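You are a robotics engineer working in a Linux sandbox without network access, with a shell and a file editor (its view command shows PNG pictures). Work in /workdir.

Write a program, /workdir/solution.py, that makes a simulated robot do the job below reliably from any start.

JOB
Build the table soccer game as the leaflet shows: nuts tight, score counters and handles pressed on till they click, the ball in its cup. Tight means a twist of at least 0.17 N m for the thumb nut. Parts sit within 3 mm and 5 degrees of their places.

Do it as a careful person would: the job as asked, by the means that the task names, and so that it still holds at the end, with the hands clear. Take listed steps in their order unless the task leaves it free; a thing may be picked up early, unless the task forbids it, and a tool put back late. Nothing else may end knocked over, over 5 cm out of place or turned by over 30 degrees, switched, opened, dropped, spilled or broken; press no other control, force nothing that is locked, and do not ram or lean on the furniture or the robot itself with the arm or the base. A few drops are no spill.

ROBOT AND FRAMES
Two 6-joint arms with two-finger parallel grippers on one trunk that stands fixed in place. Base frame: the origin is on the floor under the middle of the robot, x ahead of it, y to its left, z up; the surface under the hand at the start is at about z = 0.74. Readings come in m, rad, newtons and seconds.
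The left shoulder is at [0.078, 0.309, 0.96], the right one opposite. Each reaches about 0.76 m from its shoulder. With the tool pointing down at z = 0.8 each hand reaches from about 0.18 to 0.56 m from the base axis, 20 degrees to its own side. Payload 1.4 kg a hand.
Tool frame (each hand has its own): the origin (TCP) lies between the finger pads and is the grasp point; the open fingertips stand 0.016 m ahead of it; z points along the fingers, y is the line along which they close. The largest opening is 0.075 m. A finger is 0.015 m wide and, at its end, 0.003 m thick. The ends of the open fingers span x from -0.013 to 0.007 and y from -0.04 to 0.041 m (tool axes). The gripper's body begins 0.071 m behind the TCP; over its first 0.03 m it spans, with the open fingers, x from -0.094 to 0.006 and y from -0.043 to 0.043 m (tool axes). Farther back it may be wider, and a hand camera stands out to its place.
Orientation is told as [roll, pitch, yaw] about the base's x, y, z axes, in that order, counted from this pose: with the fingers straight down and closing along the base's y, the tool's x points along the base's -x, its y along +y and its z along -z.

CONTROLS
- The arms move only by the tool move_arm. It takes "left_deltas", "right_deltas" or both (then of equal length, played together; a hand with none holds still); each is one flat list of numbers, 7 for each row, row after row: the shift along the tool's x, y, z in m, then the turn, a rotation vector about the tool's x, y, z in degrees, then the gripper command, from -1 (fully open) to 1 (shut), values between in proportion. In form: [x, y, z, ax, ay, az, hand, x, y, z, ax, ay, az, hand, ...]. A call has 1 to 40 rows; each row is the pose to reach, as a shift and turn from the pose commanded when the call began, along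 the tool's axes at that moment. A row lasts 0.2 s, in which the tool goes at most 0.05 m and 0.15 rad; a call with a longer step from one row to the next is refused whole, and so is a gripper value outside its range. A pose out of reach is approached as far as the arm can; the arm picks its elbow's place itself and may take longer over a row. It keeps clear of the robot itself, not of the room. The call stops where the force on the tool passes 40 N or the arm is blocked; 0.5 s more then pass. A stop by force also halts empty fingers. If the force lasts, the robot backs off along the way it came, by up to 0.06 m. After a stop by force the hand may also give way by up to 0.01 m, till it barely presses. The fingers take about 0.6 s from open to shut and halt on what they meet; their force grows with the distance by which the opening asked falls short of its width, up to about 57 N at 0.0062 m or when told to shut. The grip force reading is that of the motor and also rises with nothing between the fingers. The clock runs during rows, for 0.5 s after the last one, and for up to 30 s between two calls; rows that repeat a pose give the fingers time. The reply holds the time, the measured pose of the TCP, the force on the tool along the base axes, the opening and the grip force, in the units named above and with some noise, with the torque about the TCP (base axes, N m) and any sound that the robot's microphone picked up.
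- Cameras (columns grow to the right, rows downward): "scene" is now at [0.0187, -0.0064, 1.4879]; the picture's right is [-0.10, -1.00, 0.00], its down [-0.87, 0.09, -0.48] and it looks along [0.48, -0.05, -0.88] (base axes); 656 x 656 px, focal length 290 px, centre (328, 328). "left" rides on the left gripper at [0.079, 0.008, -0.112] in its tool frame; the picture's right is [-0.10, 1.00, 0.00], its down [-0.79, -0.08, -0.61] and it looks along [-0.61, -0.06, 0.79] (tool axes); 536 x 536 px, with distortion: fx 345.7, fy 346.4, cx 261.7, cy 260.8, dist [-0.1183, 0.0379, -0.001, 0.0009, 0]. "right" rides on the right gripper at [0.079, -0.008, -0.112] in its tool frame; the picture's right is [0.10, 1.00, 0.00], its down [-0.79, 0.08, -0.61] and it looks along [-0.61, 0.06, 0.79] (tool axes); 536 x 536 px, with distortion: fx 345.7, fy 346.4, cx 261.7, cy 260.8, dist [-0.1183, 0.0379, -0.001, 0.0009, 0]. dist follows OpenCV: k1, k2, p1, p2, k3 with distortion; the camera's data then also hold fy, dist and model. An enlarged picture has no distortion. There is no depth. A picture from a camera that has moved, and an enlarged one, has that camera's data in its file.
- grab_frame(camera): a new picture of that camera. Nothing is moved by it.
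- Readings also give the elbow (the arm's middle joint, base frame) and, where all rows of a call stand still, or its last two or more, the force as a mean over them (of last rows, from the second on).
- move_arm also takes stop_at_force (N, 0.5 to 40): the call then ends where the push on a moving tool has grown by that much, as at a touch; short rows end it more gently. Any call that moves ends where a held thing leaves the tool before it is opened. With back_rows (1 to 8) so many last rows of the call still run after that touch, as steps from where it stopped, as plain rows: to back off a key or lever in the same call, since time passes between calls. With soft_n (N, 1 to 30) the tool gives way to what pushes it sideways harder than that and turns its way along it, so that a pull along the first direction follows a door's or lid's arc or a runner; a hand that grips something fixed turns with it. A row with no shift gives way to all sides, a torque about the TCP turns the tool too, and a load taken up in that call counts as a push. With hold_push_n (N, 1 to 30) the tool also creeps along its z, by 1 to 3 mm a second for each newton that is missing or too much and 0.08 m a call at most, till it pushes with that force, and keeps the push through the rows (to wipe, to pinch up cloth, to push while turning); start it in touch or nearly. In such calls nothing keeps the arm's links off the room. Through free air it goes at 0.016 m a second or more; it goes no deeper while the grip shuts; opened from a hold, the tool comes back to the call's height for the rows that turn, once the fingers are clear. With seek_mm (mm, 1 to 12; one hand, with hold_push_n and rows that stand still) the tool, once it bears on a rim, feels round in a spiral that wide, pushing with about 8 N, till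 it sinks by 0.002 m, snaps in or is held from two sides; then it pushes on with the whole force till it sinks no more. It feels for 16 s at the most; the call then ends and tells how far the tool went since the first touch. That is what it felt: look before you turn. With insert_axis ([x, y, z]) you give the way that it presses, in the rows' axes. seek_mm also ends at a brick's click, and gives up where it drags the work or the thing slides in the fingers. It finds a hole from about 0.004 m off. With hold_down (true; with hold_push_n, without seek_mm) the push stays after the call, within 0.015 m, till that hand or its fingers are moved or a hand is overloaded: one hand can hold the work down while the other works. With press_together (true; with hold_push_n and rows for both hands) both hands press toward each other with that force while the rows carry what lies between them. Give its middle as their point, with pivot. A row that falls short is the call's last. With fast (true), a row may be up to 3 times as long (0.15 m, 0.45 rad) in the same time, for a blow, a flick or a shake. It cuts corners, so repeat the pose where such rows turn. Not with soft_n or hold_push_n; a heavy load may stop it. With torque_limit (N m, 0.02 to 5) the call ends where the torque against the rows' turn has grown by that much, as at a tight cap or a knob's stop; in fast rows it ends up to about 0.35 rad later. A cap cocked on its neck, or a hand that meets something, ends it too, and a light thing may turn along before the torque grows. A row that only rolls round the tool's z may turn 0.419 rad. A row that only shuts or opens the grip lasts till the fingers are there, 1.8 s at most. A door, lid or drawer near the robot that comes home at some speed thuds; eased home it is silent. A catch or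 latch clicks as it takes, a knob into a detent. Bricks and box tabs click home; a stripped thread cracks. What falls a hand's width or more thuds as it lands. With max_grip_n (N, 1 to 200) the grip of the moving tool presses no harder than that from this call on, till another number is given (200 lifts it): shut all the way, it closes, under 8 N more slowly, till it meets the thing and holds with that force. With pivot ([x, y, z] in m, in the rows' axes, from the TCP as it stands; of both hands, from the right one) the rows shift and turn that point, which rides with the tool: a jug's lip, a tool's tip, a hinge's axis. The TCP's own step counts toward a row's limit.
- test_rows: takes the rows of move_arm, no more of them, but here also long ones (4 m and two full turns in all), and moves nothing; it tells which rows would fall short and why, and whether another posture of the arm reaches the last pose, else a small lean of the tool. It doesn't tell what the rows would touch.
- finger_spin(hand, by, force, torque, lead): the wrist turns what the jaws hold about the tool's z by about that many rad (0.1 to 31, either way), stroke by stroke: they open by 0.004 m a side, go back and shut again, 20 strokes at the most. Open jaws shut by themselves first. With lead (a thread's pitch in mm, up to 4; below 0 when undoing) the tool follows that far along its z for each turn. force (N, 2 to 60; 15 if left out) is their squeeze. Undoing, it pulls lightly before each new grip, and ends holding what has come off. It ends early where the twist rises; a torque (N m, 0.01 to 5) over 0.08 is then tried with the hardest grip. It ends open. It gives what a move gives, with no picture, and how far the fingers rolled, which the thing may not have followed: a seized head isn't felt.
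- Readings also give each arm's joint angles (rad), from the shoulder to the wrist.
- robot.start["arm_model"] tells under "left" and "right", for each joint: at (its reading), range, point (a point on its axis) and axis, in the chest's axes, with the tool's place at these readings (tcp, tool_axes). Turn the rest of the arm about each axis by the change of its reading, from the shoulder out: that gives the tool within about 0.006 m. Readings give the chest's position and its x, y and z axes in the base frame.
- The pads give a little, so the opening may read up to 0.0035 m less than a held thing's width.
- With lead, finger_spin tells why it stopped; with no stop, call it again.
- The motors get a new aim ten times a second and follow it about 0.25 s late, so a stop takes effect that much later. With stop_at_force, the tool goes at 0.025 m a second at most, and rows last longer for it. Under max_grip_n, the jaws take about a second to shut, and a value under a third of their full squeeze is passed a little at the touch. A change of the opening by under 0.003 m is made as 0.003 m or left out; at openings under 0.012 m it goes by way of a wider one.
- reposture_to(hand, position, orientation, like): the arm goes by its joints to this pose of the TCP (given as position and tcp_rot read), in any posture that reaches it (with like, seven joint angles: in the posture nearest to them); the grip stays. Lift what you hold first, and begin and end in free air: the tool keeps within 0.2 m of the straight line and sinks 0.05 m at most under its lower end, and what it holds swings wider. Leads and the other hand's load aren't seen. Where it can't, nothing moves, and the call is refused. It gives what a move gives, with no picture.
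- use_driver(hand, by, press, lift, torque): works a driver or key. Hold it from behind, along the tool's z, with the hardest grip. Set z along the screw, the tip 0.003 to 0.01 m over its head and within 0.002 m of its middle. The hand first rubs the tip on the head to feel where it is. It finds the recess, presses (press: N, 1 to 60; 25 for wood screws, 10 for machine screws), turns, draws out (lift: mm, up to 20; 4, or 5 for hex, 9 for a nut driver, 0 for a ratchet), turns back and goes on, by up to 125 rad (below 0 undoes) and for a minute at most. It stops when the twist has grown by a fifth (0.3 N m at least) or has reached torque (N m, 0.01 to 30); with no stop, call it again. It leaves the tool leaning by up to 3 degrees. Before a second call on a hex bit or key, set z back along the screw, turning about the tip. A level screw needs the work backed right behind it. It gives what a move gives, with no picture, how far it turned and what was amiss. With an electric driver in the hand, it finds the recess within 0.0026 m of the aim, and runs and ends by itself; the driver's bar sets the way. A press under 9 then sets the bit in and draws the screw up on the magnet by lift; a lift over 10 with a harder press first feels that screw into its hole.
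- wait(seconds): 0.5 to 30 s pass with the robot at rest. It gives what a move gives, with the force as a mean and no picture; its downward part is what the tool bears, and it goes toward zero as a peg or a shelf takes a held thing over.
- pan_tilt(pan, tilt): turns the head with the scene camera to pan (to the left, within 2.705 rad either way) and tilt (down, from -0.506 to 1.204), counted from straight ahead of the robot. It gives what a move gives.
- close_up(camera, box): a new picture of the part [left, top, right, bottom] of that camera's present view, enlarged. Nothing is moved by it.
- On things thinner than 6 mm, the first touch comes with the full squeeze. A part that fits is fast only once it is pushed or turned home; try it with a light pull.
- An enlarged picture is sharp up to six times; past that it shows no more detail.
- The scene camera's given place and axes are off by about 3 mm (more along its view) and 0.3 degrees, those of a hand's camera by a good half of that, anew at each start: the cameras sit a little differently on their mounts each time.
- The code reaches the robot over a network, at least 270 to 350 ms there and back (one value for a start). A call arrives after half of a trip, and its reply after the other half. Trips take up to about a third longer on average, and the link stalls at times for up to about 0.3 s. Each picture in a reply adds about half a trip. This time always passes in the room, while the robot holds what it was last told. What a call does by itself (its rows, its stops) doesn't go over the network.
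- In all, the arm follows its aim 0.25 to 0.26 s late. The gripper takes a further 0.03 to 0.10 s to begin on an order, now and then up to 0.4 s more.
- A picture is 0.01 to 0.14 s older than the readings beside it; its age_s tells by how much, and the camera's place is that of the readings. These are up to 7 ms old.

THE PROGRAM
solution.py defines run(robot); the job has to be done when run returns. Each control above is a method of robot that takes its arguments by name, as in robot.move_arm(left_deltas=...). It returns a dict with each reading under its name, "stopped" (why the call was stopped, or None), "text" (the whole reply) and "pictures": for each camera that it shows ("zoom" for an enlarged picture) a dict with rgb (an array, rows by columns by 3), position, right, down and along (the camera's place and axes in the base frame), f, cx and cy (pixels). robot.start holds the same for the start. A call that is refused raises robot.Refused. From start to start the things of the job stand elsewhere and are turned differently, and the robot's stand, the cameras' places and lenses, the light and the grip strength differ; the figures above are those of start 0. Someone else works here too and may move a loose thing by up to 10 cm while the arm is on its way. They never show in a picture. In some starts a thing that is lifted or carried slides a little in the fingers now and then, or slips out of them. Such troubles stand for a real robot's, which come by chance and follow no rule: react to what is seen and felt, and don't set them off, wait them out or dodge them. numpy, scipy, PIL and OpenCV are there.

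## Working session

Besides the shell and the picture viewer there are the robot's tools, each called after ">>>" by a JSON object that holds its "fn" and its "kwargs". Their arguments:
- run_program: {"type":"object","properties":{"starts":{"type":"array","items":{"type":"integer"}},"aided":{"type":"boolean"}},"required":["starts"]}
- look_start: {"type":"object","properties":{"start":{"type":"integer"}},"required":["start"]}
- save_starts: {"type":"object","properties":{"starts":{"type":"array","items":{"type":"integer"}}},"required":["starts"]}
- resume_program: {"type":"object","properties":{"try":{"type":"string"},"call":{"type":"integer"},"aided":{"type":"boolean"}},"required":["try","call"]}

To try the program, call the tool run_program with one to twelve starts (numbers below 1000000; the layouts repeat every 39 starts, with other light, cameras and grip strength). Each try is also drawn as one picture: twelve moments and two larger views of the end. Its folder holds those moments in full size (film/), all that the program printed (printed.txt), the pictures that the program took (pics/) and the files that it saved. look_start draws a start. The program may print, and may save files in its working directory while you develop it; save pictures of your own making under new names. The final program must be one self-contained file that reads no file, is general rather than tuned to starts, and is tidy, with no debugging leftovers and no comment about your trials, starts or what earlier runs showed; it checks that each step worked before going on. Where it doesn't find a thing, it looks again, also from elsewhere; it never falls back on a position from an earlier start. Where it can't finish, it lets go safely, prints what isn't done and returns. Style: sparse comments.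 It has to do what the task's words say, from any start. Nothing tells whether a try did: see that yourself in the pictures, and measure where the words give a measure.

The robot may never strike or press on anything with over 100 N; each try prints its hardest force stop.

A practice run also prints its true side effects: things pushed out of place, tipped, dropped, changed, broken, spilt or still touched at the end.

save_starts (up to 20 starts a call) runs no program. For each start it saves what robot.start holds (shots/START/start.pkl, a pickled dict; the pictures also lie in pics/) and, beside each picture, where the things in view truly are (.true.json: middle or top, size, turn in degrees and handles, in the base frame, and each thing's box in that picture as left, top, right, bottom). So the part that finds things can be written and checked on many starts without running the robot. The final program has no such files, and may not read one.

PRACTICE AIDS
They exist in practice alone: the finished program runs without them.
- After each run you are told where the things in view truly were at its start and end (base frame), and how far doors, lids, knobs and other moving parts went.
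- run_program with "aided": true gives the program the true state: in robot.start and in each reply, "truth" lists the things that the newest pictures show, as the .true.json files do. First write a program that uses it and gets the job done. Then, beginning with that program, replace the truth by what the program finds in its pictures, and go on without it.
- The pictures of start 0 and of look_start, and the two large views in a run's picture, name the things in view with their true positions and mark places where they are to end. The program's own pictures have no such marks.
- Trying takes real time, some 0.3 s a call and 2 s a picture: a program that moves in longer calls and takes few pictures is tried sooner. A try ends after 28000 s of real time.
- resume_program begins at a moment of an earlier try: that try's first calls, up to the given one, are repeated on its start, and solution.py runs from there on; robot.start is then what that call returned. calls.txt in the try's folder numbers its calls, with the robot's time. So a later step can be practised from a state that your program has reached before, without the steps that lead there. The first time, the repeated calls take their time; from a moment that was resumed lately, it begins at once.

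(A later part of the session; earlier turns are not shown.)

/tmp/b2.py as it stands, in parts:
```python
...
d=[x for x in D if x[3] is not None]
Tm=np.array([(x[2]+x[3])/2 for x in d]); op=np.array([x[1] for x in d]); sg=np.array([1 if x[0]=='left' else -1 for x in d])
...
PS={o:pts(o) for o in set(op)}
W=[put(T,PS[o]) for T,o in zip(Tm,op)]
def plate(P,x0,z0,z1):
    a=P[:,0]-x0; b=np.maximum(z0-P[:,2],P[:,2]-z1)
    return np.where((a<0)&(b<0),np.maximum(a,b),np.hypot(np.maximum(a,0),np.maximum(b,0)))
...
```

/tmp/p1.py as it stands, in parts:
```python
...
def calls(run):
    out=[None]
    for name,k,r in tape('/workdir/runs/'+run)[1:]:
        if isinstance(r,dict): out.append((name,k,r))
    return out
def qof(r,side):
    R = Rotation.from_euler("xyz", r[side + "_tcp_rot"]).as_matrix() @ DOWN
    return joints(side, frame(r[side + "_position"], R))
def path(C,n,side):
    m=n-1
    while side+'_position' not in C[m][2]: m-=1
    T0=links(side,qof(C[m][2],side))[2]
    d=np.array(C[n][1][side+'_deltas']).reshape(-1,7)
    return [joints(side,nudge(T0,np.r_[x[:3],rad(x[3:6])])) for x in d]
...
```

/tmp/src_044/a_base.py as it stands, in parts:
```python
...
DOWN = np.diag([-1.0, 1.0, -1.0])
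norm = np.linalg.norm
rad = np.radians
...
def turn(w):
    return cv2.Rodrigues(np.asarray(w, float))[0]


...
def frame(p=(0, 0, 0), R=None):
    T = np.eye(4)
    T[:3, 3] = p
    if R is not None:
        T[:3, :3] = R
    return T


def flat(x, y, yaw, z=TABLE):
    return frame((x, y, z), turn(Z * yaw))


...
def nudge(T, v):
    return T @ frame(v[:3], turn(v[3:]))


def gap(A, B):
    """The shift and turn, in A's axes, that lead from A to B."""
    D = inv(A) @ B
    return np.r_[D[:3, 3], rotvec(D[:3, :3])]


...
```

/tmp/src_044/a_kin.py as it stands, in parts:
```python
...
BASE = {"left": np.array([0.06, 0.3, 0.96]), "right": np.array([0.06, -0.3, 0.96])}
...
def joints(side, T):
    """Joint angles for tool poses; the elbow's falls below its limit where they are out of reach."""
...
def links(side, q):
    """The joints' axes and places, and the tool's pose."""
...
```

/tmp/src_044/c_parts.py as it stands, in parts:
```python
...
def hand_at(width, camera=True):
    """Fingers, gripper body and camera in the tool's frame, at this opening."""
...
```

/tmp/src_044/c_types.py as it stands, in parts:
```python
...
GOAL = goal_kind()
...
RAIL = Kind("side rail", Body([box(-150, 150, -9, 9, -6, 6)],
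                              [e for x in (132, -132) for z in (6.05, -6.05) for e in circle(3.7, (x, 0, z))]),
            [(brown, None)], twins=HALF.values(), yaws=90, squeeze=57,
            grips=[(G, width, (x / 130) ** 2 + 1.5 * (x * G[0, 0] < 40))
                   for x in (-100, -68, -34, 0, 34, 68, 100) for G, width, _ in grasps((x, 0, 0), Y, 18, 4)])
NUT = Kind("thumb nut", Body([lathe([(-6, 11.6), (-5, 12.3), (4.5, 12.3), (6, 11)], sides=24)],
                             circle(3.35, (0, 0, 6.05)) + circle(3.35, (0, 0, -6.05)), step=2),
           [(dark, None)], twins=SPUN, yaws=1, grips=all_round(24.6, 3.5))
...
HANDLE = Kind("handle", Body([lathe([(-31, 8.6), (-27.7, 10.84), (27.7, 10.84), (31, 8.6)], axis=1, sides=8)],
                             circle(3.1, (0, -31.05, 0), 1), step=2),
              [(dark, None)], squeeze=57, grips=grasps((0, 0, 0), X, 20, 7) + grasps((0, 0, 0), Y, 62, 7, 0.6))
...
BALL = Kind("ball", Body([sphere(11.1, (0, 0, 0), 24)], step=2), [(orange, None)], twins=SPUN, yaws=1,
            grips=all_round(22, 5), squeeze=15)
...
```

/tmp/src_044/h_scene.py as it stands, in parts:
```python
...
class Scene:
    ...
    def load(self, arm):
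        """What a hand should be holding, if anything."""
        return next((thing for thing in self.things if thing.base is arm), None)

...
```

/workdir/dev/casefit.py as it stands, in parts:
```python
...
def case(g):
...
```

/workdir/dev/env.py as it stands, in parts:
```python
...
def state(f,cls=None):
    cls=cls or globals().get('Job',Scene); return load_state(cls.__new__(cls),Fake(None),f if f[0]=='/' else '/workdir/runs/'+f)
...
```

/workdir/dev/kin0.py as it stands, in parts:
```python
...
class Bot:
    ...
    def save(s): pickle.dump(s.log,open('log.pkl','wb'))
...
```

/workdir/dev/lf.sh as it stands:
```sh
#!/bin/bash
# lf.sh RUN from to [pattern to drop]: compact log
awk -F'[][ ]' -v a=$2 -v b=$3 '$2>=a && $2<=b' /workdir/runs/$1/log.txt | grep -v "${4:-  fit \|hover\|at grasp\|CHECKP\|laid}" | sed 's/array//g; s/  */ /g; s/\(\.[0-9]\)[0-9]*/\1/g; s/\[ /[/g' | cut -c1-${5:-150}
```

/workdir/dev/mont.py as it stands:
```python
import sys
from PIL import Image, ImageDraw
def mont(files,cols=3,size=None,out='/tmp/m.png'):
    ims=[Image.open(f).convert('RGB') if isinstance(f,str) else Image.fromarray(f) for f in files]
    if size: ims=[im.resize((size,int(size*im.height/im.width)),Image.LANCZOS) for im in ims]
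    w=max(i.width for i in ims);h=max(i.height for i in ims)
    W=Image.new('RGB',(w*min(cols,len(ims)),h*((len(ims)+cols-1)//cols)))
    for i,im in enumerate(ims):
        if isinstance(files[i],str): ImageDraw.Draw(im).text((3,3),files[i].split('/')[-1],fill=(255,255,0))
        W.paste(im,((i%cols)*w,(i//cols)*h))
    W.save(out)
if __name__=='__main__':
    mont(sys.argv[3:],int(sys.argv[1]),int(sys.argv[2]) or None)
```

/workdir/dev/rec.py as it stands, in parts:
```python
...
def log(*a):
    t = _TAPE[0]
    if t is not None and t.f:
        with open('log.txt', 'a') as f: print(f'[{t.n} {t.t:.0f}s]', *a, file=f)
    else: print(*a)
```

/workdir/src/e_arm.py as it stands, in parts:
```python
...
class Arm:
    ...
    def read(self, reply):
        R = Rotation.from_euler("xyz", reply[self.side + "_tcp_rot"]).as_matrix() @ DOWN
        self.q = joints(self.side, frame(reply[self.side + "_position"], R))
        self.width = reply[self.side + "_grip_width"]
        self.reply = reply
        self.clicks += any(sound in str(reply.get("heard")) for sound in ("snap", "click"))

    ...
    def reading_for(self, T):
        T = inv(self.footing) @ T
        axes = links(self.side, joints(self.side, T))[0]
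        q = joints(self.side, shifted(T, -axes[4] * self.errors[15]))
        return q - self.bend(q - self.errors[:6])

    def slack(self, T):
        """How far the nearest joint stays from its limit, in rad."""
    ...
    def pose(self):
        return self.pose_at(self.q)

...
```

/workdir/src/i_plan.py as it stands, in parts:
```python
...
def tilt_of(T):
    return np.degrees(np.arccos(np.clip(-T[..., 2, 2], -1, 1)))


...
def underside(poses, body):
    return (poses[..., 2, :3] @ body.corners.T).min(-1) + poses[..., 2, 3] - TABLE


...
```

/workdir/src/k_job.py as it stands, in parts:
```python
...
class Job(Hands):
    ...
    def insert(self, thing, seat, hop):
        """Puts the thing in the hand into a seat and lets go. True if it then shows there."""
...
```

```bash
cd /workdir; python3 - <<'E'
s=open('/tmp/b2.py').read()
s=s[:s.index('def plate')]+'''
def plate(P,x0,z0,z1,y1):
    q=np.c_[P[:,0]-x0,np.maximum(z0-P[:,2],P[:,2]-z1),np.abs(P[:,1])-y1]
    return norm(np.maximum(q,0),axis=1)+np.minimum(q.max(1),0)
def col(P,s,r,top):
    q=np.c_[np.hypot(P[:,0]-.06,P[:,1]-.3*s)-r,np.maximum(P[:,2]-top,.88-P[:,2])]
    return norm(np.maximum(q,0),axis=1)+np.minimum(q.max(1),0)
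def res(p): return np.array([min(plate(P,*p[:4]).min(),col(P,s,*p[4:6]).min())-.03 for P,s in zip(W,sg)])*1000
for p0 in ([.125,.80,.87,.40,.04,1.0],[.125,.86,.87,.40,.04,1.0]):
    r=least_squares(res,p0,loss='soft_l1',f_scale=2,diff_step=1e-3); e=res(r.x); print(r.x*1000,np.percentile(e,[0,1,5,25,50,75,95,99,100]))
for i in np.r_[np.argsort(-e)[:60:3],np.argsort(e)[:30:3]]:
    P=W[i]; a,b=plate(P,*r.x[:4]),col(P,sg[i],*r.x[4:6]); k=np.minimum(a,b).argmin()
    print('%.0f'%e[i],op[i],sg[i],(Tm[i,:3,3]*1000).round(),'tilt %.0f'%tilt_of(Tm[i]),'plate %.0f col %.0f'%(a.min()*1000,b.min()*1000),(PS[op[i]][k]*1000).round(),(P[k]*1000).round(),np.degrees(joints(d[i][0],Tm[i])).round())
'''
open('/tmp/b2.py','w').write(s)
E
OMP_NUM_THREADS=1 python3 /tmp/b2.py
```

```text
[ 132.19  806.82  831.54  416.41   22.27 1007.75] [-26.4  -19.62 -10.11  -3.78  -0.38   3.36   8.69  12.84  20.66]
[ 132.19  806.72  831.52  416.41   22.33 1007.82] [-26.39 -19.69 -10.16  -3.78  -0.4    3.36   8.67  12.85  20.59]
21 0.0 -1 [ 137. -286.  950.] tilt 15 plate 101 col 51 [ 2. -3. 16.] [ 131. -286.  935.] [ -8. -21. 133.  82.   7.  -5.]
16 0.04 -1 [ 142. -271.  950.] tilt 7 plate 101 col 46 [ 64. -24. -98.] [  84. -282. 1054.] [  1. -28. 134.  80.   5. -19.]
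14 0.075 1 [224. 286. 830.] tilt 0 plate 84 col 44 [  98.    0. -134.] [127. 297. 964.] [ -5.  -2. 144.  39.  -0.  -1.]
14 0.04 -1 [ 127. -210.  900.] tilt 7 plate 52 col 44 [   6.  -45. -100.] [ 103. -250.  999.] [ 44. -33. 145.  65.  -6. -53.]
13 0.04 -1 [ 122. -198.  900.] tilt 18 plate 51 col 43 [   1.   45. -100.] [ 108. -256.  992.] [ 56. -41. 148.  66.  16.  78.]
13 0.075 1 [182. 382. 860.] tilt 21 plate 43 col 95 [  2. -40.  16.] [167. 341. 855.] [ 24.   9. 131.  61.  -1. -38.]
12 0.04 1 [157. 340. 900.] tilt 30 plate 57 col 42 [  5.  46. -48.] [124. 306. 946.] [  2. -26. 144.  76.  27. 100.]
12 0.075 1 [208. 237. 830.] tilt 2 plate 63 col 42 [ 98.  24. -98.] [121. 281. 932.] [-20.  -1. 143.  40.  -0.   8.]
12 0.075 -1 [ 200. -209.  870.] tilt 0 plate 42 col 44 [ 2. 40. 16.] [ 167. -185.  854.] [ 37.  -8. 138.  50.  -0.  14.]
11 0.075 -1 [ 187. -277.  900.] tilt 7 plate 56 col 41 [-30. -64. -48.] [ 124. -304.  949.] [-16. -27. 145.  68.   5. -81.]
11 0.075 -1 [176.  14. 870.] tilt 0 plate 41 col 252 [ 2. 40. 16.] [167.  54. 854.] [ 64.  23. 102.  55.  -0. -53.]
11 0.04 -1 [ 187. -144.  860.] tilt 39 plate 41 col 153 [  2. -23.  16.] [ 165. -160.  856.] [ 24.  27. 119.  68.  19. -55.]
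11 0.075 -1 [168.  40. 870.] tilt 0 plate 41 col 273 [ 2. 40. 16.] [166.  81. 854.] [ 66.  26.  98.  56.  -0. -66.]
10 0.04 1 [147. 256. 900.] tilt 21 plate 52 col 40 [  5.  46. -48.] [122. 290. 952.] [ 10. -14. 143.  70.  -9.  44.]
10 0.075 -1 [ 192. -385.  870.] tilt 0 plate 40 col 74 [ 2. 40. 16.] [ 166. -354.  854.] [-19. -16. 144.  52.  -0.  57.]
10 0.075 1 [202. 352. 860.] tilt 47 plate 40 col 84 [ 2. 40. 16.] [159. 349. 861.] [ -3.   9. 134.  72.  34. 113.]
10 0.075 1 [168. -68. 870.] tilt 0 plate 40 col 299 [  2. -40.  16.] [ 165. -108.  854.] [-68.  32.  89.  59.  -0.  66.]
9 0.04 -1 [ 187. -442.  860.] tilt 20 plate 39 col 138 [ -8. -23.  16.] [ 161. -433.  853.] [-51.   6. 128.  62. -11. -81.]
9 0.075 -1 [ 200. -419.  870.] tilt 0 plate 39 col 96 [ 2. 40. 16.] [ 164. -399.  854.] [-26. -15. 143.  52.  -0.  85.]
9 0.04 1 [187. 414. 860.] tilt 43 plate 39 col 84 [ 2. 23. 16.] [161. 424. 856.] [ 14.  -5. 143.  51.  42.  68.]
-26 0.04 -1 [ 157. -319.  755.] tilt 46 plate 4 col 33 [ 54.  24. -98.] [ 135. -239.  833.] [ 25.  43. 137.  39. -26. -23.]
-23 0.0 -1 [ 207. -380.  755.] tilt 13 plate 7 col 62 [ 64.  24. -98.] [ 130. -415.  838.] [-16.   0. 170.  -3.   2.  70.]
-22 0.0 -1 [ 132. -295.  950.] tilt 2 plate 102 col 8 [  1. -45. -62.] [  89. -298. 1013.] [-24. -43. 138.  85.  -1. -60.]
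-21 0.04 -1 [ 182. -310.  775.] tilt 4 plate 27 col 9 [ 98. -24. -98.] [  90. -292.  879.] [-13.   5. 156.  23.   2. -14.]
-20 0.04 -1 [ 192. -290.  775.] tilt 0 plate 40 col 10 [  98.   24. -112.] [  92. -302.  887.] [  8.   3. 156.  21.   0.  12.]
-19 0.075 1 [216. 391. 830.] tilt 26 plate 41 col 11 [  98.   24. -134.] [ 92. 308. 907.] [ 27. -27. 162.  20.   7.  14.]
-19 0.04 -1 [147. -44. 755.] tilt 46 plate 11 col 151 [ 54. -24. -98.] [ 136. -117.  842.] [ 39.  39. 141.  -3.  46. -55.]
-18 0.04 -1 [ 177. -310.  860.] tilt 5 plate 34 col 12 [  93.   24. -134.] [  79. -329.  991.] [ 10. -23. 151.  50.  -5.  22.]
-17 0.0 -1 [ 167. -114.  755.] tilt 48 plate 13 col 99 [  98.   24. -112.] [ 144. -255.  800.] [ 30.  27. 147.   7.  48.  37.]
-16 0.04 -1 [ 167. -173.  755.] tilt 18 plate 14 col 123 [ 44.  24. -98.] [ 137. -117.  845.] [ 45.  26. 137.  34.  -7. -51.]
```

```bash
cd /workdir; cat > /tmp/b3.py <<'E'
import sys; sys.path.insert(0,'/workdir/dev')
from env import *
LAY=pickle.load(open('/workdir/dev/layouts.pkl','rb'))
for d in sorted(glob.glob('/workdir/runs/04[24]_start*')):
    s=int(d.split('start')[-1])%39; S=state(sorted(glob.glob(d+'/state*.pkl'))[0]); A=[];B=[]
    for t in LAY[s]:
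        k={'goal':GOAL,'side rail':RAIL,'small ball':BALL,'rod handle':HANDLE,'thumb nut':NUT}.get(t['name'])
        c=[u.pose[:2,3] for u in S.things if u.kind is k and norm(u.pose[:2,3]-t['centre'][:2])<.035]
        if len(c)==1: A.append(t['centre'][:2]); B.append(c[0])
    A,B=np.array(A),np.array(B); M=np.linalg.lstsq(np.c_[A,np.ones(len(A))],B-A,rcond=None)[0]; out=''
    for y,arm in ((-.3,S.right),(-.05,S.right),(.05,S.left),(.3,S.left)):
        e=np.r_[.2,y,1]@M; T=frame((.2+e[0],y+e[1],.755),turn(Z*np.arctan2(y-BASE[arm.side][1],.14))@DOWN)
        Tr=links(arm.side,arm.reading_for(T))[2]; out+='  | mine %3.0f read %3.0f z %3.0f'%(e[0]*1000,(Tr[0,3]-.2)*1000,(Tr[2,3]-.755)*1000)
    print(os.path.basename(d).ljust(12),len(A),'res %.1f'%(np.std(np.c_[A,np.ones(len(A))]@M-(B-A))*1000),out)
E
OMP_NUM_THREADS=1 python3 /tmp/b3.py
```

```text
042_start10  11 res 0.5   | mine  20 read  -4 z   3  | mine  11 read   8 z   4  | mine   8 read  -3 z   3  | mine   0 read  -0 z  -1
042_start11  11 res 0.8   | mine   3 read  -5 z   2  | mine  -1 read  -1 z   3  | mine  -3 read -10 z   1  | mine  -7 read  -2 z  -1
042_start12  11 res 1.0   | mine -12 read  -3 z   1  | mine -12 read -10 z   4  | mine -11 read  -7 z   3  | mine -11 read  -3 z   0
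042_start13  10 res 1.2   | mine  -8 read  -3 z   1  | mine  -9 read  -7 z   3  | mine -10 read -13 z   3  | mine -11 read  -6 z  -0
042_start14  11 res 0.5   | mine -11 read  -4 z  -1  | mine  -9 read -11 z   4  | mine  -9 read  -5 z   1  | mine  -7 read  -1 z  -1
042_start17  10 res 0.5   | mine  11 read  -5 z   3  | mine  -4 read  -0 z   5  | mine  -9 read -13 z   2  | mine -24 read   2 z  -0
042_start2   10 res 0.8   | mine  -3 read  -5 z   1  | mine  -8 read  -2 z   3  | mine -10 read -12 z   3  | mine -14 read  -3 z   0
042_start4   11 res 0.9   | mine  11 read  -2 z   3  | mine   9 read   1 z   4  | mine   9 read   1 z  -0  | mine   7 read  -1 z  -1
042_start7   11 res 0.7   | mine   4 read  -3 z   0  | mine  -4 read   0 z   4  | mine  -7 read -12 z   3  | mine -14 read  -3 z  -0
042_start9   11 res 0.5   | mine  -7 read  -4 z   0  | mine  -6 read  -8 z   2  | mine  -5 read  -4 z  -0  | mine  -4 read  -2 z  -1
044_start18  11 res 0.9   | mine   8 read  -6 z   3  | mine   6 read   1 z   4  | mine   5 read   2 z   1  | mine   4 read   1 z  -1
044_start19  11 res 0.4   | mine  13 read  -5 z   3  | mine   9 read   2 z   5  | mine   8 read  -1 z   2  | mine   5 read  -4 z  -1
044_start20  11 res 0.7   | mine  -5 read  -3 z   2  | mine -10 read  -8 z   3  | mine -12 read -11 z   2  | mine -16 read  -4 z  -0
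044_start21  11 res 1.1   | mine  22 read  -5 z   5  | mine  15 read   6 z   4  | mine  12 read   0 z   0  | mine   4 read  -2 z  -1
044_start22  11 res 0.6   | mine -11 read  -4 z  -0  | mine -10 read -10 z   3  | mine -10 read -11 z   1  | mine  -9 read  -3 z  -1
044_start23  10 res 0.7   | mine -20 read  -3 z   2  | mine -15 read -17 z   3  | mine -13 read  -7 z   0  | mine  -7 read  -5 z  -2
044_start24  11 res 0.8   | mine  -5 read  -5 z   1  | mine  -0 read  -1 z   3  | mine   2 read  -3 z   2  | mine   6 read  -2 z  -0
044_start25  10 res 0.9   | mine   3 read  -2 z   1  | mine -11 read   0 z   3  | mine -16 read -21 z   4  | mine -30 read   0 z  -1
044_start26  11 res 1.6   | mine -15 read  -2 z   1  | mine  -4 read -10 z   5  | mine   0 read  10 z   3  | mine  11 read   2 z   2
044_start49  11 res 0.8   | mine  19 read  -6 z   2  | mine  10 read   6 z   3  | mine   7 read  -5 z   2  | mine  -2 read  -3 z  -1
```

```bash
cd /workdir; grep -n "out of reach\|REFUSED\|STOPPED\|tow \|TROUBLE" runs/044_start22/log.txt | sed 's/out of reach, approached as far as the arm can//; s/the arm would meet the robot.s body/BODY/' | cut -c1-190 | head -48
```

```text
96:[152 345s] tow red score counter right [560.65 -68.16 771.02] 15.0 [-48.91  10.4    0.  ]
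465:[671 1435s] tow thumb nut right [185.28 -97.81 767.99] 15.0 [63.95 28.47  0.  ]
467:[675 1453s] ["right hand : row 9 (row 9: BODY; short by 0.006 m and 0.0 rad)"]
468:[676 1454s] ["right hand : row 1 (row 1: BODY; short by 0.003 m and 0.0 rad)"]
469:[677 1455s] ["right hand : row 1 (row 1: BODY; short by 0.02 m and 0.035 rad)"]
473:[686 1470s] tow thumb nut left [164.59  10.22 768.2 ] 15.0 [86.99 96.61  0.  ]
474:[688 1485s] STOPPED move_arm stopped in row 22 (left hand): the arm was blocked (arm near the robot's body); the commanded pose is now the measured one
475:[691 1490s] ["left hand : row 7 (row 7: BODY; short by 0.006 m and 0.0 rad)"]
476:[691 1490s] TROUBLE a move was cut short
478:[699 1505s] tow thumb nut left [164.59  10.22 768.2 ] 15.0 [86.99 96.61  0.  ]
479:[701 1516s] ["left hand : row 20 (row 20: BODY; short by 0.003 m and 0.0 rad)"]
480:[704 1521s] ["left hand : row 9 (row 9: BODY; short by 0.007 m and 0.0 rad)"]
481:[704 1521s] TROUBLE a move was cut short
483:[712 1536s] tow thumb nut left [164.59  10.22 768.2 ] 15.0 [86.99 96.61  0.  ]
484:[714 1547s] ["left hand : row 21 (row 21: BODY; short by 0.007 m and 0.0 rad)"]
485:[717 1552s] ["left hand : row 9 (row 9: BODY; short by 0.009 m and 0.017 rad)"]
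486:[717 1552s] TROUBLE a move was cut short
509:[777 1683s] tow thumb nut left [164.59  10.22 768.2 ] 15.0 [86.99 96.61  0.  ]
510:[779 1694s] ["left hand : row 20 (row 20: BODY; short by 0.003 m and 0.0 rad)"]
511:[782 1700s] ["left hand : row 9 (row 9: BODY; short by 0.006 m and 0.0 rad)"]
512:[782 1700s] TROUBLE a move was cut short
514:[790 1715s] tow thumb nut left [164.59  10.22 768.2 ] 15.0 [86.99 96.61  0.  ]
515:[792 1726s] ["left hand : row 20 (row 20: BODY; short by 0.003 m and 0.0 rad)"]
516:[795 1732s] ["left hand : row 9 (row 9: BODY; short by 0.007 m and 0.0 rad)"]
517:[795 1732s] TROUBLE a move was cut short
528:[826 1796s] tow thumb nut left [164.59  10.22 768.2 ] 15.0 [86.99 96.61  0.  ]
529:[828 1807s] ["left hand : row 20 (row 20: BODY; short by 0.003 m and 0.0 rad)"]
530:[831 1813s] ["left hand : row 9 (row 9: BODY; short by 0.005 m and 0.0 rad)"]
531:[831 1813s] TROUBLE a move was cut short
533:[839 1828s] tow thumb nut left [164.59  10.22 768.2 ] 15.0 [86.99 96.61  0.  ]
534:[841 1839s] ["left hand : row 21 (row 21: BODY; short by 0.006 m and 0.0 rad)"]
535:[844 1845s] ["left hand : row 9 (row 9: BODY; short by 0.006 m and 0.0 rad)"]
536:[844 1845s] TROUBLE a move was cut short
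547:[876 1911s] tow thumb nut left [164.59  10.22 768.2 ] 15.0 [86.99 96.61  0.  ]
548:[878 1923s] ["left hand : row 21 (row 21: BODY; short by 0.007 m and 0.0 rad)"]
549:[881 1929s] ["left hand : row 9 (row 9: BODY; short by 0.004 m and 0.0 rad)"]
550:[881 1929s] TROUBLE a move was cut short
552:[889 1944s] tow thumb nut left [164.59  10.22 768.2 ] 15.0 [86.99 96.61  0.  ]
553:[891 1955s] ["left hand : row 20 (row 20: BODY; short by 0.003 m and 0.0 rad)"]
554:[894 1961s] ["left hand : row 9 (row 9: BODY; short by 0.007 m and 0.0 rad)"]
555:[894 1961s] TROUBLE a move was cut short
691:[1065 2342s] tow handle left [223.83  10.87 776.32] 15.0 [ 27.41 -12.2    0.  ]
706:[1099 2426s] tow thumb nut right [187.11 -97.11 768.28] 15.0 [73.6  81.75  0.  ]
708:[1103 2439s] ["right hand : row 7 (row 7: BODY; short by 0.004 m and 0.0 rad)"]
709:[1104 2440s] ["right hand : row 3 (row 3: BODY; short by 0.004 m and 0.035 rad)"]
710:[1105 2441s] ["right hand : row 1 (row 1: BODY; short by 0.009 m and 0.07 rad)"]
714:[1114 2455s] tow thumb nut right [183.52 -97.76 768.37] 15.0 [ 95.   164.54   0.  ]
716:[1118 2466s] ["right hand : row 8 (row 8: BODY; short by 0.007 m and 0.0 rad)"]
```

```bash
cd /workdir; cat > /tmp/b4.py <<'E'
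import sys; sys.path.insert(0,'/tmp')
from p1 import *
run,side,a,b=sys.argv[1],sys.argv[2],int(sys.argv[3]),int(sys.argv[4]); C=calls(run)
for n in range(a,b+1):
    name,k,r=C[n]
    if name=='close_up': continue
    m=n-1
    while side+'_position' not in C[m][2]: m-=1
    T0,T1=(links(side,qof(C[i][2],side))[2] for i in (m,n))
    if side+'_deltas' in k:
        d=np.array(k[side+'_deltas']).reshape(-1,7); E=nudge(T0,np.r_[d[-1,:3],rad(d[-1,3:6])])
        print(n,len(d),'want',(E[:3,3]*1000).round(),'got',(T1[:3,3]*1000).round(),'rot %.1f'%np.degrees(norm(gap(E,T1)[3:])),'q',np.degrees(qof(r,side)).round(),'F',r[side+'_contact_force'],'SHORT'*('out of reach' in r['text']),(r['stopped'] or '')[:40])
    else: print(n,name,k.get('hand'),(T1[:3,3]*1000).round())
E
python3 /tmp/b4.py 044_start22 right 672 680; python3 /tmp/b4.py 044_start22 left 686 694;  grep -n "TROUBLE\|STOPPED\|REFUSED" runs/044_start22/log.txt | tail -12 | cut -c1-150
```

```text
672 37 want [244. -60. 807.] got [248. -58. 813.] rot 1.0 q [ 51.  15. 128.  23.  11.  35.] F [-0.1, -0.2, 1.4]  
674 1 want [248. -58. 813.] got [247. -59. 810.] rot 0.2 q [ 51.  15. 129.  22.  11.  35.] F [0.5, 0.0, 0.1]  
675 13 want [191. -86. 775.] got [202. -78. 783.] rot 1.3 q [ 56.  12. 142.  12.  10.  30.] F [1.1, 1.5, -0.8] SHORT 
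676 6 want [195. -87. 767.] got [202. -78. 783.] rot 1.6 q [ 56.  12. 142.  12.  10.  30.] F [1.1, 2.0, -0.1] SHORT 
677 12 want [260. -57. 767.] got [202. -78. 783.] rot 1.6 q [ 56.  12. 142.  12.  10.  30.] F [0.8, 1.0, 0.0] SHORT 
678 2 want [202. -78. 783.] got [202. -78. 783.] rot 0.0 q [ 56.  12. 142.  12.  10.  30.] F [0.6, 1.1, -0.2]  
679 1 want [202. -78. 783.] got [202. -78. 783.] rot 0.0 q [ 56.  12. 142.  12.  10.  30.] F [1.2, 1.6, -2.0]  
680 6 want [248. -55. 817.] got [247. -58. 818.] rot 1.1 q [ 51.  13. 129.  23.  10.  35.] F [-0.6, -1.0, 0.2]  
687 move_arm None [287. 420. 971.]
688 23 want [227. -45. 807.] got [230. -44. 817.] rot 0.3 q [-65.  27. 109.  27.  -3. -22.] F [0.3, 0.1, -0.5]  stopped in row 22 (left hand): the arm w
689 6 want [233. -45. 920.] got [232. -44. 916.] rot 0.6 q [-65.  19.  97.  47.  -3. -22.] F [-0.1, 0.1, -1.0]  
690 reposture_to left [233. -44. 916.]
691 9 want [230. -45. 807.] got [231. -48. 820.] rot 0.8 q [-65.  27. 108.  27.  -3. -22.] F [-0.1, -0.6, 0.6] SHORT 
692 2 want [231. -48. 820.] got [231. -48. 820.] rot 0.0 q [-65.  27. 108.  27.  -3. -22.] F [0.9, -0.7, 1.4]  
693 1 want [231. -48. 820.] got [231. -48. 820.] rot 0.0 q [-65.  27. 108.  27.  -3. -22.] F [0.2, 0.0, 0.6]  
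694 5 want [246. -58. 863.] got [242. -53. 848.] rot 2.0 q [-64.  26. 102.  35.  -3. -22.] F [-0.4, 0.5, -0.8]  
762:[1198 2632s] TROUBLE the case was not found
766:[1204 2644s] TROUBLE the case was not found
770:[1210 2657s] TROUBLE the case was not found
783:[1224 2687s] TROUBLE the case was not found
787:[1230 2699s] TROUBLE the case was not found
791:[1236 2711s] TROUBLE the case was not found
795:[1242 2723s] TROUBLE the case was not found
799:[1248 2736s] TROUBLE the case was not found
803:[1254 2748s] TROUBLE the case was not found
807:[1260 2760s] TROUBLE the case was not found
811:[1266 2773s] TROUBLE the case was not found
815:[1272 2785s] TROUBLE the case was not found
```

```bash
cd /workdir; dev/lf.sh 044_start22 1150 1198 "hover\|at grasp" 130 | sed 's/out of reach, approached as far as the arm can//; s/the arm would meet the robot.s body/BODY/' | tail -32;  python3 /tmp/b4.py 044_start22 right 1168 1192
```

```text
[1154 2537s] found thumb nut [170.0 -88.1 746. ] 0 0.4
[1154 2537s] route case 1 hops 2.4 right 24 checks [385. -40.] tilts 15.0 15.0
[1156 2545s] fit case [2.4 3.3 0.9 0.0 0.0 0.1] 0.0 = 0.0 0.0 8
[1156 2545s] fit case [7.5 -3.4 -0.4 -0.0 0.4 0.1] 0.0 = 0.0 0.0 7
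[1158 2550s] fit case [4.9 -1.7 0.0 -0. -0.0 1.7] 0.0 = 0.0 0.0 4
[1160 2553s] fit case [-0.8 4.5 -0.1 -0.0 0.0 -2.1] 0.0 = 0.0 0.0 9
[1162 2558s] fit case [-4.0 -2.9 0.1 0.0 -0.1 0.1] 0.0 = 0.0 0.0 8
[1162 2558s] TROUBLE the case was not found
[1164 2562s] fit case [2.9 -7.9 0.3 -0.0 0.1 -0.6] 0.0 = 0.0 0.0 8
[1166 2566s] fit case [1.8 -1.9 -0.7 0.0 0.0 9.6] 0.0 = 0.0 0.0 16
[1168 2570s] fit case [-5.4 -1.4 0.1 0. -0.0 -1.6] 0.0 = 0.0 0.0 10
[1168 2570s] TROUBLE the case was not found
[1170 2575s] fit case [3.7 -9.0 0.2 0.0 -0.0 -0.3] 0.0 = 0.0 0.0 7
[1172 2578s] fit case [1.7 -1.5 0.0 0.0 -0.1 5.6] 0.0 = 0.0 0.0 14
[1174 2582s] fit case [-4.8 -2.2 0.0 0.0 -0.0 -1.7 ] 0.0 = 0.0 0.0 11
[1174 2582s] TROUBLE the case was not found
[1176 2587s] fit case [2.0 -5.9 -0.2 -0.0 -0.0 2.1] 0.0 = 0.0 0.0 7
[1178 2590s] fit case [2.9 -5.2 -0.0 0.0 -0.0 0.7] 0.0 = 0.0 0.0 11
[1180 2595s] fit case [-4.2 -3.4 0.0 0.0 -0.1 -1.5] 0.0 = 0.0 0.0 10
[1180 2595s] TROUBLE the case was not found
[1182 2599s] fit case [1.2 -3.3 0.2 0.0 -0.0 -0.4] 0.0 = 0.0 0.0 7
[1184 2602s] fit case [2.4 -2.1 -0.1 -0.0 -0.0 2.0] 0.0 = 0.0 0.0 11
[1186 2607s] fit case [-2.1 -7.0 -0.1 0.0 0.0 -1.6] 0.0 = 0.0 0.0 8
[1186 2607s] TROUBLE the case was not found
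[1188 2612s] fit case [7.3 -4.3 -0.2 -0.0 -0.0 4.8] 0.0 = 0.0 0.0 7
[1190 2615s] fit case [3.1 -4.7 0.2 -0.0 -0.0 1.9] 0.0 = 0.0 0.0 11
[1192 2620s] fit case [-3.3 -4.5 -0.1 0.0 -0.0 -0.5] 0.0 = 0.0 0.0 8
[1192 2620s] TROUBLE the case was not found
[1194 2624s] fit case [3.2 -7.2 0.0 0.0 -0.2 0.0] 0.0 = 0.0 0.0 8
[1196 2627s] fit case [2.1 -2.7 0.0 0.0 0.0 1.9] 0.0 = 0.0 0.0 11
[1198 2632s] fit case [-2.6 -6.4 -0.0 0.0 -0.0 -2.6] 0.0 = 0.0 0.0 10
[1198 2632s] TROUBLE the case was not found
1169 12 want [ 449. -238.  903.] got [ 447. -239.  910.] rot 2.2 q [ -4.  33.  83.  68.  17. -72.] F [-0.6, 0.2, 0.8]  
1171 7 want [ 438. -241. 1022.] got [ 439. -242. 1007.] rot 2.1 q [ -6.  23.  75.  82.  19. -86.] F [0.2, 0.1, -1.2]  
1173 14 want [ 322. -130. 1031.] got [ 325. -126. 1038.] rot 1.7 q [ 31.   9.  81.  83.  -9. -63.] F [0.3, 0.8, 0.4]  
1175 12 want [ 449. -237.  903.] got [ 449. -238.  911.] rot 1.7 q [ -4.  33.  82.  68.  18. -73.] F [1.6, -0.8, 0.9]  
1177 7 want [ 439. -241. 1023.] got [ 440. -242. 1010.] rot 2.0 q [ -6.  23.  75.  82.  19. -87.] F [-0.5, -0.3, -1.2]  
1179 14 want [ 323. -129. 1033.] got [ 325. -127. 1037.] rot 1.6 q [ 31.   8.  81.  83.  -9. -63.] F [0.8, 0.2, 1.2]  
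1181 12 want [ 449. -238.  903.] got [ 447. -238.  909.] rot 1.9 q [ -4.  33.  83.  68.  17. -72.] F [-1.2, 1.2, 0.0]  
1183 7 want [ 437. -241. 1020.] got [ 441. -242. 1008.] rot 1.3 q [ -6.  24.  75.  82.  19. -87.] F [1.0, -0.6, -0.9]  
1185 14 want [ 324. -129. 1032.] got [ 328. -125. 1039.] rot 1.9 q [ 31.   9.  80.  83.  -9. -63.] F [1.3, 0.9, 1.0]  
1187 12 want [ 450. -236.  903.] got [ 449. -238.  911.] rot 1.9 q [ -4.  33.  82.  68.  18. -73.] F [-0.9, 0.1, 0.1]  
1189 7 want [ 439. -241. 1022.] got [ 440. -242. 1008.] rot 1.7 q [ -6.  23.  76.  81.  19. -87.] F [0.3, 0.1, -0.9]  
1191 14 want [ 323. -129. 1031.] got [ 327. -126. 1038.] rot 1.9 q [ 31.   9.  81.  83.  -9. -64.] F [1.8, 0.8, 0.5]  
```

```bash
cd /workdir; dev/lf.sh 044_start22 1095 1154 "hover\|at grasp\|fit" 130 | sed 's/out of reach, approached as far as the arm can//; s/the arm would meet the robot.s body/BODY/' | tail -32;  python3 /tmp/b4.py 044_start22 right 1114 1152 | cut -c1-130
```

```text
[1096 2422s] laid [-2.9 -0.7 -0.4 0.1 0.8 0.5]
[1099 2426s] tow thumb nut right [187.1 -97.1 768.2] 15.0 [73.6 81.7 0. ]
[1103 2439s] ["right hand : row 7 (row 7: BODY; short
[1104 2440s] ["right hand : row 3 (row 3: BODY; short
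[1105 2441s] ["right hand : row 1 (row 1: BODY; short
[1105 2441s] towed [93.3 20.4 -29.4 -0.8 0.6 -0.2]
[1114 2455s] offer thumb nut [185.6 -96.1 746. ] 0 0.3 False
[1114 2455s] found thumb nut [185.6 -96.1 746. ] 0 0.3
[1114 2455s] tow thumb nut right [183.5 -97.7 768.3] 15.0 [95. 164.5 0. ]
[1118 2466s] ["right hand : row 8 (row 8: BODY; short
[1119 2467s] ["right hand : row 1 (row 1: BODY; short
[1120 2468s] ["right hand : row 1 (row 1: BODY; short
[1120 2468s] towed [151.5 17.4 -50.3 -0.0 -0.0 0.5]
[1129 2481s] offer thumb nut [187.2 -94.6 746. ] 0 0.2 False
[1137 2496s] offer thumb nut [187.5 -94.8 746. ] 0 0.3 False
[1137 2496s] found thumb nut [187.5 -94.8 746. ] 0 0.3
[1137 2496s] tow thumb nut left [187.6 -92.5 768.3] 15.0 [85. 147.2 0. ]
[1142 2514s] ["left hand : row 11 (row 11: BODY; shor
[1143 2515s] ["left hand : row 1 (row 1: BODY; short 
[1144 2516s] ["left hand : row 1 (row 1: BODY; short 
[1144 2516s] towed [-203.2 36.5 -0.1 -9.9 -6.6 0.8]
[1150 2529s] heard pop
[1154 2537s] offer thumb nut [170.0 -88.1 746. ] 0 0.4 False
[1154 2537s] found thumb nut [170.0 -88.1 746. ] 0 0.4
[1154 2537s] route case 1 hops 2.4 right 24 checks [385. -40.] tilts 15.0 15.0
1115 21 want [253. -50. 809.] got [255. -45. 813.] rot 1.4 q [ 58.  18. 125.  22.  -6.  15.] F [-0.6, 0.5, 1.3]  
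1117 1 want [255. -45. 813.] got [254. -46. 812.] rot 0.2 q [ 58.  18. 125.  22.  -6.  15.] F [0.7, -0.6, 1.7]  
1118 15 want [184. -84. 775.] got [216. -68. 790.] rot 0.9 q [ 62.  15. 136.  14.  -7.  11.] F [0.7, 0.6, -0.5] SHORT 
1119 6 want [187. -74. 772.] got [216. -68. 790.] rot 2.6 q [ 62.  15. 136.  14.  -7.  11.] F [1.2, 1.3, -0.8] SHORT 
1120 32 want [283.  85. 766.] got [216. -68. 790.] rot 1.7 q [ 62.  15. 136.  14.  -7.  11.] F [1.6, 1.1, -0.6] SHORT 
1121 2 want [216. -68. 790.] got [216. -68. 790.] rot 0.0 q [ 62.  15. 136.  14.  -7.  11.] F [-0.3, 2.0, -0.7]  
1122 1 want [216. -68. 790.] got [216. -68. 790.] rot 0.0 q [ 62.  15. 136.  14.  -7.  11.] F [1.3, 1.0, -1.1]  
1123 6 want [258. -46. 827.] got [258. -46. 830.] rot 1.2 q [ 57.  15. 124.  25.  -6.  14.] F [-1.8, -0.8, -0.4]  
1124 4 want [259. -46. 880.] got [258. -48. 873.] rot 1.6 q [ 57.  10. 119.  35.  -6.  14.] F [-0.4, -0.6, -1.5]  
1125 reposture_to right [258. -48. 873.]
1126 9 want [ 167. -116.  922.] got [ 170. -113.  923.] rot 0.9 q [ 57. -10. 126.  55.   0. -14.] F [1.6, 1.4, 0.4]  
1128 7 want [246. -38. 913.] got [240. -45. 910.] rot 1.6 q [ 54.  -2. 123.  34.  -2. -12.] F [-1.6, -0.6, -0.6]  
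1130 11 want [367. -90. 921.] got [369. -86. 924.] rot 1.3 q [ 32.  24.  87.  60.  -2. -35.] F [-1.6, -2.0, -0.5]  
1132 9 want [ 227. -188.  923.] got [ 231. -187.  922.] rot 1.2 q [ 23.   5. 116.  69.   6. -26.] F [2.0, 0.7, 0.2]  
1134 13 want [245.  62. 910.] got [239.  56. 913.] rot 1.6 q [ 63.  17. 101.  38.  -5. -21.] F [-0.2, -1.7, -1.1]  
1136 12 want [ 262. -192.  922.] got [ 268. -187.  922.] rot 1.7 q [ 25.  -5. 122.  55.  -2. -28.] F [1.6, 0.6, 0.5]  
1138 9 want [ 294. -421.  974.] got [ 288. -421.  971.] rot 1.0 q [-25.   4. 102.  72.   0.  22.] F [-1.3, 1.5, -0.7]  
1139 move_arm None [ 288. -422.  972.]
1141 move_arm None [ 288. -422.  972.]
1142 move_arm None [ 288. -422.  972.]
1143 move_arm None [ 288. -423.  972.]
1144 move_arm None [ 288. -423.  972.]
1145 move_arm None [ 289. -423.  972.]
1146 move_arm None [ 289. -423.  972.]
1147 move_arm None [ 288. -423.  972.]
1148 move_arm None [ 288. -423.  972.]
1149 reposture_to left [ 288. -423.  972.]
1150 move_arm None [ 289. -423.  972.]
1151 11 want [ 274. -216.  919.] got [ 274. -217.  921.] rot 0.6 q [ 22.  -7. 124.  55.   4.  20.] F [0.3, -0.5, 0.2]  
```

```bash
cd /workdir; python3 /tmp/b4.py 044_start22 left 1139 1153 | cut -c1-150; python3 - <<'E'
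import sys; sys.path.insert(0,'/tmp')
from p1 import *
C=calls('044_start22'); S=state('044_start22/state1032.pkl'); print(S.case.pose[:3,3]*1000)
for n in (1145,1147,1148,1150):
    print(n,C[n][0]); 
    if C[n][0]=='move_arm' and 'left_deltas' in C[n][1]:
        for q in path(C,n,'left')[::2]: T=links('left',q)[2]; print('   ',(T[:3,3]*1000).round(),np.degrees(q).round())
E
```

```text
1139 26 want [ 246. -151.  810.] got [ 253. -154.  820.] rot 1.6 q [-69.  47.  76.  39.  -2. -33.] F [0.6, 0.0, 1.0]  
1141 1 want [ 253. -154.  820.] got [ 270. -160.  823.] rot 4.2 q [-68.  47.  76.  36.   1. -34.] F [2.8, 1.3, 3.4]  
1142 18 want [ 207. -121.  788.] got [ 251. -156.  825.] rot 5.9 q [-71.  39.  92.  21.   2. -32.] F [7.4, -4.9, 2.4] SHORT 
1143 6 want [182. -76. 764.] got [ 251. -156.  825.] rot 16.8 q [-71.  39.  92.  21.   3. -32.] F [8.0, -5.6, 3.0] SHORT 
1144 27 want [267.  63. 766.] got [ 251. -156.  825.] rot 15.1 q [-71.  39.  92.  21.   3. -32.] F [8.9, -3.6, 2.7] SHORT 
1145 2 want [ 251. -156.  825.] got [ 251. -156.  825.] rot 0.0 q [-71.  39.  92.  21.   3. -32.] F [8.1, -4.0, 3.0]  
1146 1 want [ 251. -156.  825.] got [ 251. -156.  825.] rot 0.0 q [-71.  39.  92.  21.   3. -32.] F [7.5, -4.7, 4.0]  
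1147 5 want [ 259. -163.  874.] got [ 228. -132.  829.] rot 11.6 q [-71.  39.  88.  34.  -2. -32.] F [1.8, 2.3, -5.9]  
1148 5 want [ 209. -110.  848.] got [ 204. -116.  847.] rot 1.2 q [-71.  39.  82.  47.  -6. -32.] F [1.2, 2.4, -5.3]  
1149 reposture_to left [ 204. -116.  844.]
1150 24 want [287. 421. 972.] got [289. 421. 973.] rot 0.6 q [ 24.   4. 102.  72.   0. -21.] F [2.5, -0.2, 0.7]  
1151 move_arm None [289. 421. 973.]
1153 move_arm None [289. 421. 973.]
[ 421.21 -200.2   739.06]
1145 move_arm
    [ 251. -156.  825.] [-71.  39.  92.  21.   3. -32.]
1147 move_arm
    [ 255. -161.  843.] [-71.  37.  90.  22.   3. -32.]
    [ 257. -163.  865.] [-70.  36.  87.  26.   2. -33.]
    [ 259. -163.  874.] [-70.  35.  86.  28.   2. -33.]
1148 move_arm
    [ 215. -118.  824.] [-71.  39.  88.  38.  -4. -32.]
    [ 207. -108.  842.] [-71.  39.  83.  47.  -6. -32.]
    [ 209. -110.  848.] [-71.  39.  82.  49.  -6. -32.]
1150 move_arm
    [ 212. -119.  845.] [-70.  41.  79.  49.  -7. -33.]
    [ 228. -129.  864.] [-69.  43.  70.  55.  -7. -35.]
    [ 244. -118.  880.] [-67.  41.  71.  56.  -7. -34.]
    [297. -71. 893.] [-58.  37.  74.  58.  -6. -32.]
    [343. -12. 905.] [-49.  34.  77.  59.  -5. -31.]
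    [378.  55. 918.] [-39.  30.  80.  61.  -5. -30.]
    [397. 128. 930.] [-29.  25.  84.  63.  -4. -28.]
    [401. 202. 941.] [-18.  21.  88.  64.  -3. -27.]
    [389. 273. 951.] [ -7.  16.  92.  66.  -2. -25.]
    [363. 335. 959.] [  4.  12.  95.  68.  -1. -24.]
    [326. 387. 967.] [ 15.   7.  99.  70.  -0. -22.]
    [291. 418. 971.] [ 23.   4. 102.  71.   0. -21.]
```

```bash
cd /workdir; cat > /tmp/b5.py <<'E'
import sys; sys.path.insert(0,'/tmp')
from b1 import *
from scipy.optimize import least_squares
d=[x for x in D if x[3] is not None]
Tm=np.array([(x[2]+x[3])/2 for x in d]); op=np.array([x[1] for x in d])*1000; sg=np.array([1 if x[0]=='left' else -1 for x in d])
R,t=Tm[:,:3,:3],Tm[:,:3,3]*1000
H0=np.array([(-5,0,12,4,1),(0,10,-25,5,1),(-45,10,-25,5,1),(0,18,-55,6,1),(-85,18,-55,6,1),(0,40,-75,6,0),(-90,40,-75,6,0),(-44,0,-130,38,0),(85,12,-110,12,0),(70,12,-135,12,0),(-44,0,-200,35,0)],float)
def dist(p,R,t,op,sg,soft=0):
    x0,z0,z1,y1,r,top=p[:6]; H=p[6:].reshape(-1,4); out=[]
    for s in (1,-1):
        L=np.tile(H[:,:3],(len(R),1,1)); L[...,1]=s*(L[...,1]+H0[:,4]*op[:,None]/2)
        P=np.einsum('nij,nkj->nki',R,L)+t[:,None]
        for q in (np.stack([P[...,0]-x0,np.maximum(z0-P[...,2],P[...,2]-z1),np.abs(P[...,1])-y1],-1),
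                  np.stack([np.hypot(P[...,0]-60,P[...,1]-300*sg[:,None])-r,P[...,2]-top],-1)):
            out.append(norm(np.maximum(q,0),axis=-1)+np.minimum(q.max(-1),0)-H[:,3])
    out=np.concatenate(out,1)-15
    return out if soft is None else out.min(1) if not soft else out.min(1)-soft*np.log(np.exp(-(out-out.min(1,keepdims=True))/soft).sum(1))
p0=np.r_[140,810,840,450,40,990,H0[:,:4].ravel()]; p=p0
if __name__=='__main__':
  for soft in (3,1,.3):
    p=least_squares(lambda p:np.r_[dist(p,R,t,op,sg,soft),(p-p0)*.08],p,loss='soft_l1',f_scale=2,max_nfev=60).x
    e=dist(p,R,t,op,sg); print(np.percentile(e,[0,1,5,25,50,75,95,99,100]))
  print(p[:6]); A=dist(p,R,t,op,sg,None); k=A.argmin(1); n=len(H0)
  for j,h in enumerate(p[6:].reshape(-1,4)): print(h.round(),H0[j,4],'plate',((k%n==j)&(k//n%2==0)).sum(),'col',((k%n==j)&(k//n%2==1)).sum())
  for i in np.r_[np.argsort(-e)[:12],np.argsort(e)[:8]]:
    print('%.0f'%e[i],op[i],sg[i],t[i].round(),'tilt %.0f'%tilt_of(Tm[i]),k[i]%n,k[i]//n%2,np.degrees(joints(d[i][0],Tm[i])).round())
  np.save('/tmp/hull.npy',p)
E
OMP_NUM_THREADS=1 python3 /tmp/b5.py
```

```text
[-19.5   -8.66  -3.74  -0.92   0.61   2.49   6.66  11.74  19.76]
[-18.21  -9.21  -4.    -1.44   0.08   1.74   5.59  11.29  17.94]
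[-18.02  -9.35  -4.02  -1.49  -0.02   1.66   5.39  10.82  17.58]
[ 130.58  803.77  850.6   417.36   22.23 1036.87]
[ 3. -0. 12. 20.] 1.0 plate 292 col 5
[  3.  12. -25.  19.] 1.0 plate 164 col 1
[-26.   0. -29.  33.] 1.0 plate 109 col 1
[  2.  22. -55.  20.] 1.0 plate 328 col 9
[-86.  19. -61.  24.] 1.0 plate 182 col 2
[ 22.  67. -64. -16.] 0.0 plate 13 col 0
[-87.  31. -79.  27.] 0.0 plate 21 col 1
[-33.   4. -92.  56.] 0.0 plate 10 col 3
[ 104.    7. -124.   13.] 0.0 plate 77 col 61
[  54.   -8. -108.   -2.] 0.0 plate 17 col 1
[ -46.   -8. -191.   34.] 0.0 plate 4 col 0
18 75.0 -1 [ 147. -322.  950.] tilt 6 8 1 [ -9. -26. 133.  79.  -3.  -2.]
16 0.0 -1 [ 137. -286.  950.] tilt 15 0 1 [ -8. -21. 133.  82.   7.  -5.]
15 40.0 -1 [ 142. -271.  950.] tilt 7 1 1 [  1. -28. 134.  80.   5. -19.]
15 75.0 1 [216. 364. 830.] tilt 0 8 1 [ 23.  -2. 143.  39.  -0.   1.]
14 40.0 -1 [ 187. -268.  830.] tilt 17 0 0 [ 20.   6. 141.  48.  -9. -18.]
14 75.0 -1 [ 208. -380.  830.] tilt 0 8 1 [-28.  -2. 143.  39.  -0.   3.]
13 75.0 1 [208. 237. 830.] tilt 2 8 1 [-20.  -1. 143.  40.  -0.   8.]
13 40.0 -1 [ 232. -289.  755.] tilt 12 8 0 [ -2.   3. 163.   4.  -8. -66.]
13 0.0 1 [232. 390. 755.] tilt 12 8 0 [ 36.   9. 157.   2.  -1.  35.]
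12 40.0 -1 [ 162. -413.  900.] tilt 32 4 1 [-10.  -9. 141.  74. -20. 114.]
12 75.0 -1 [264. -71. 755.] tilt 25 8 0 [  53.   31.  121.   35.  -24. -108.]
12 40.0 -1 [ 117. -237.  950.] tilt 14 0 1 [ 37. -20. 131.  82.  -2. -27.]
-18 40.0 -1 [ 117. -152.  950.] tilt 29 8 1 [ 46. -31. 136.  63.  27.  19.]
-15 0.0 -1 [ 132. -295.  950.] tilt 2 7 1 [-24. -43. 138.  85.  -1. -60.]
-14 75.0 -1 [ 192. -279.  775.] tilt 0 8 1 [ 12.   3. 156.  21.  -0.  11.]
-14 75.0 1 [200. 297. 755.] tilt 0 8 1 [ -3.  11. 156.  13.  -0.  -5.]
-13 75.0 1 [160. 424. 870.] tilt 0 0 0 [ 54. -10. 139.  50.  -0.   9.]
-13 75.0 -1 [ 200. -281.  755.] tilt 0 8 1 [  7.  11. 156.  14.  -0.  -3.]
-12 40.0 -1 [ 172. -297.  755.] tilt 21 8 1 [-18.  22. 150.  23.  14.   3.]
-12 40.0 -1 [ 192. -290.  775.] tilt 0 8 1 [  8.   3. 156.  21.   0.  12.]
```

```bash
cd /workdir; cat > /tmp/b6.py <<'E'
import sys; sys.path.insert(0,'/tmp')
from b5 import *
p=np.load('/tmp/hull.npy'); S=state('044_start22/state0068.pkl')
for arm in S.arms: arm.errors=np.zeros(16)
for kind,yaw in ((NUT,0),(BALL,0),(HANDLE,0),(HANDLE,90),(GOAL,0),(GOAL,90)):
  print(kind.name,yaw)
  for x in (.175,.19,.205,.22):
    row=''
    for y in np.arange(-.45,.01,.05):
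        T=flat(x,y,rad(yaw))@kind.rests[0]; W=T@kind.grasps; best=-99
        for arm in S.arms:
            ok=(arm.slack(W)>.035)&(arm.slack(frame(Z*.03)@W)>.0)&(underside(W,hand_at(40))>.001)
            if ok.any():
                c=np.min([dist(p,V[:,:3,:3],V[:,:3,3]*1000,kind.widths[ok]*1000+12,np.full(ok.sum(),1 if arm.side=='left' else -1)) for V in (W[ok],frame(Z*.03)@W[ok])],0); best=max(best,c.max())
        row+='%5.0f'%best
    print('  ',x,row)
E
OMP_NUM_THREADS=1 python3 /tmp/b6.py; python3 - <<'E'
import pickle
L=pickle.load(open('/workdir/dev/layouts.pkl','rb'))
for s in sorted(L): print(s,[(t['name'],t['centre'][:2]) for t in L[s] if t['centre'][0]<.232],end='; ') if any(t['centre'][0]<.232 for t in L[s]) else 0
E
```

```text
thumb nut 0
   0.175    16    6    6    4    6    6    6    6    6    6
   0.19    29   19   19   17   19   19   19   19   19   19
   0.205    38   31   31   31   31   31   31   31   31   31
   0.22    51   46   46   46   46   46   46   46   46   46
ball 0
   0.175    15    5    4    3    4    5    5    5    5    5
   0.19    27   17   17   16   17   17   17   17   17   17
   0.205    37   31   31   30   31   31   31   31   31   31
   0.22    50   45   45   45   45   45   45   45   45   45
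handle 0
   0.175     5    5    5    4    5    5    5    5    5    5
   0.19    20   19   19   17   19   19   19   19   19   19
   0.205    32   31   31   31   31   31   31   31   31   31
   0.22    45   45   45   45   45   45   45   45   45   45
handle 90
   0.175     9    5    5    4    5    5    5    5    5    5
   0.19    21   19   19   17   19   19   19   19   19   19
   0.205    34   31   31   31   31   31   31   31   31   31
   0.22    47   45   45   45   45   45   45   45   45   45
goal 0
   0.175    14   14   14   14   14   14   14   14   14   14
   0.19    29   29   29   29   29   29   29   29   29   29
   0.205    44   44   44   44   44   44   44   44   44   44
   0.22    59   59   59   59   59   59   59   59   59   59
goal 90
   0.175     3    1   -2   -2   -2    1    1    1    1    1
   0.19    17   16   13   13   13   16   16   16   16   16
   0.205    32   29   28   28   28   29   29   29   29   29
   0.22    45   43   43   43   43   43   43   43   43   43
19 [('goal', [0.224, -0.302]), ('rod handle', [0.202, 0.096])]; 22 [('small ball', [0.195, -0.318]), ('thumb nut', [0.196, -0.095])]; 
```

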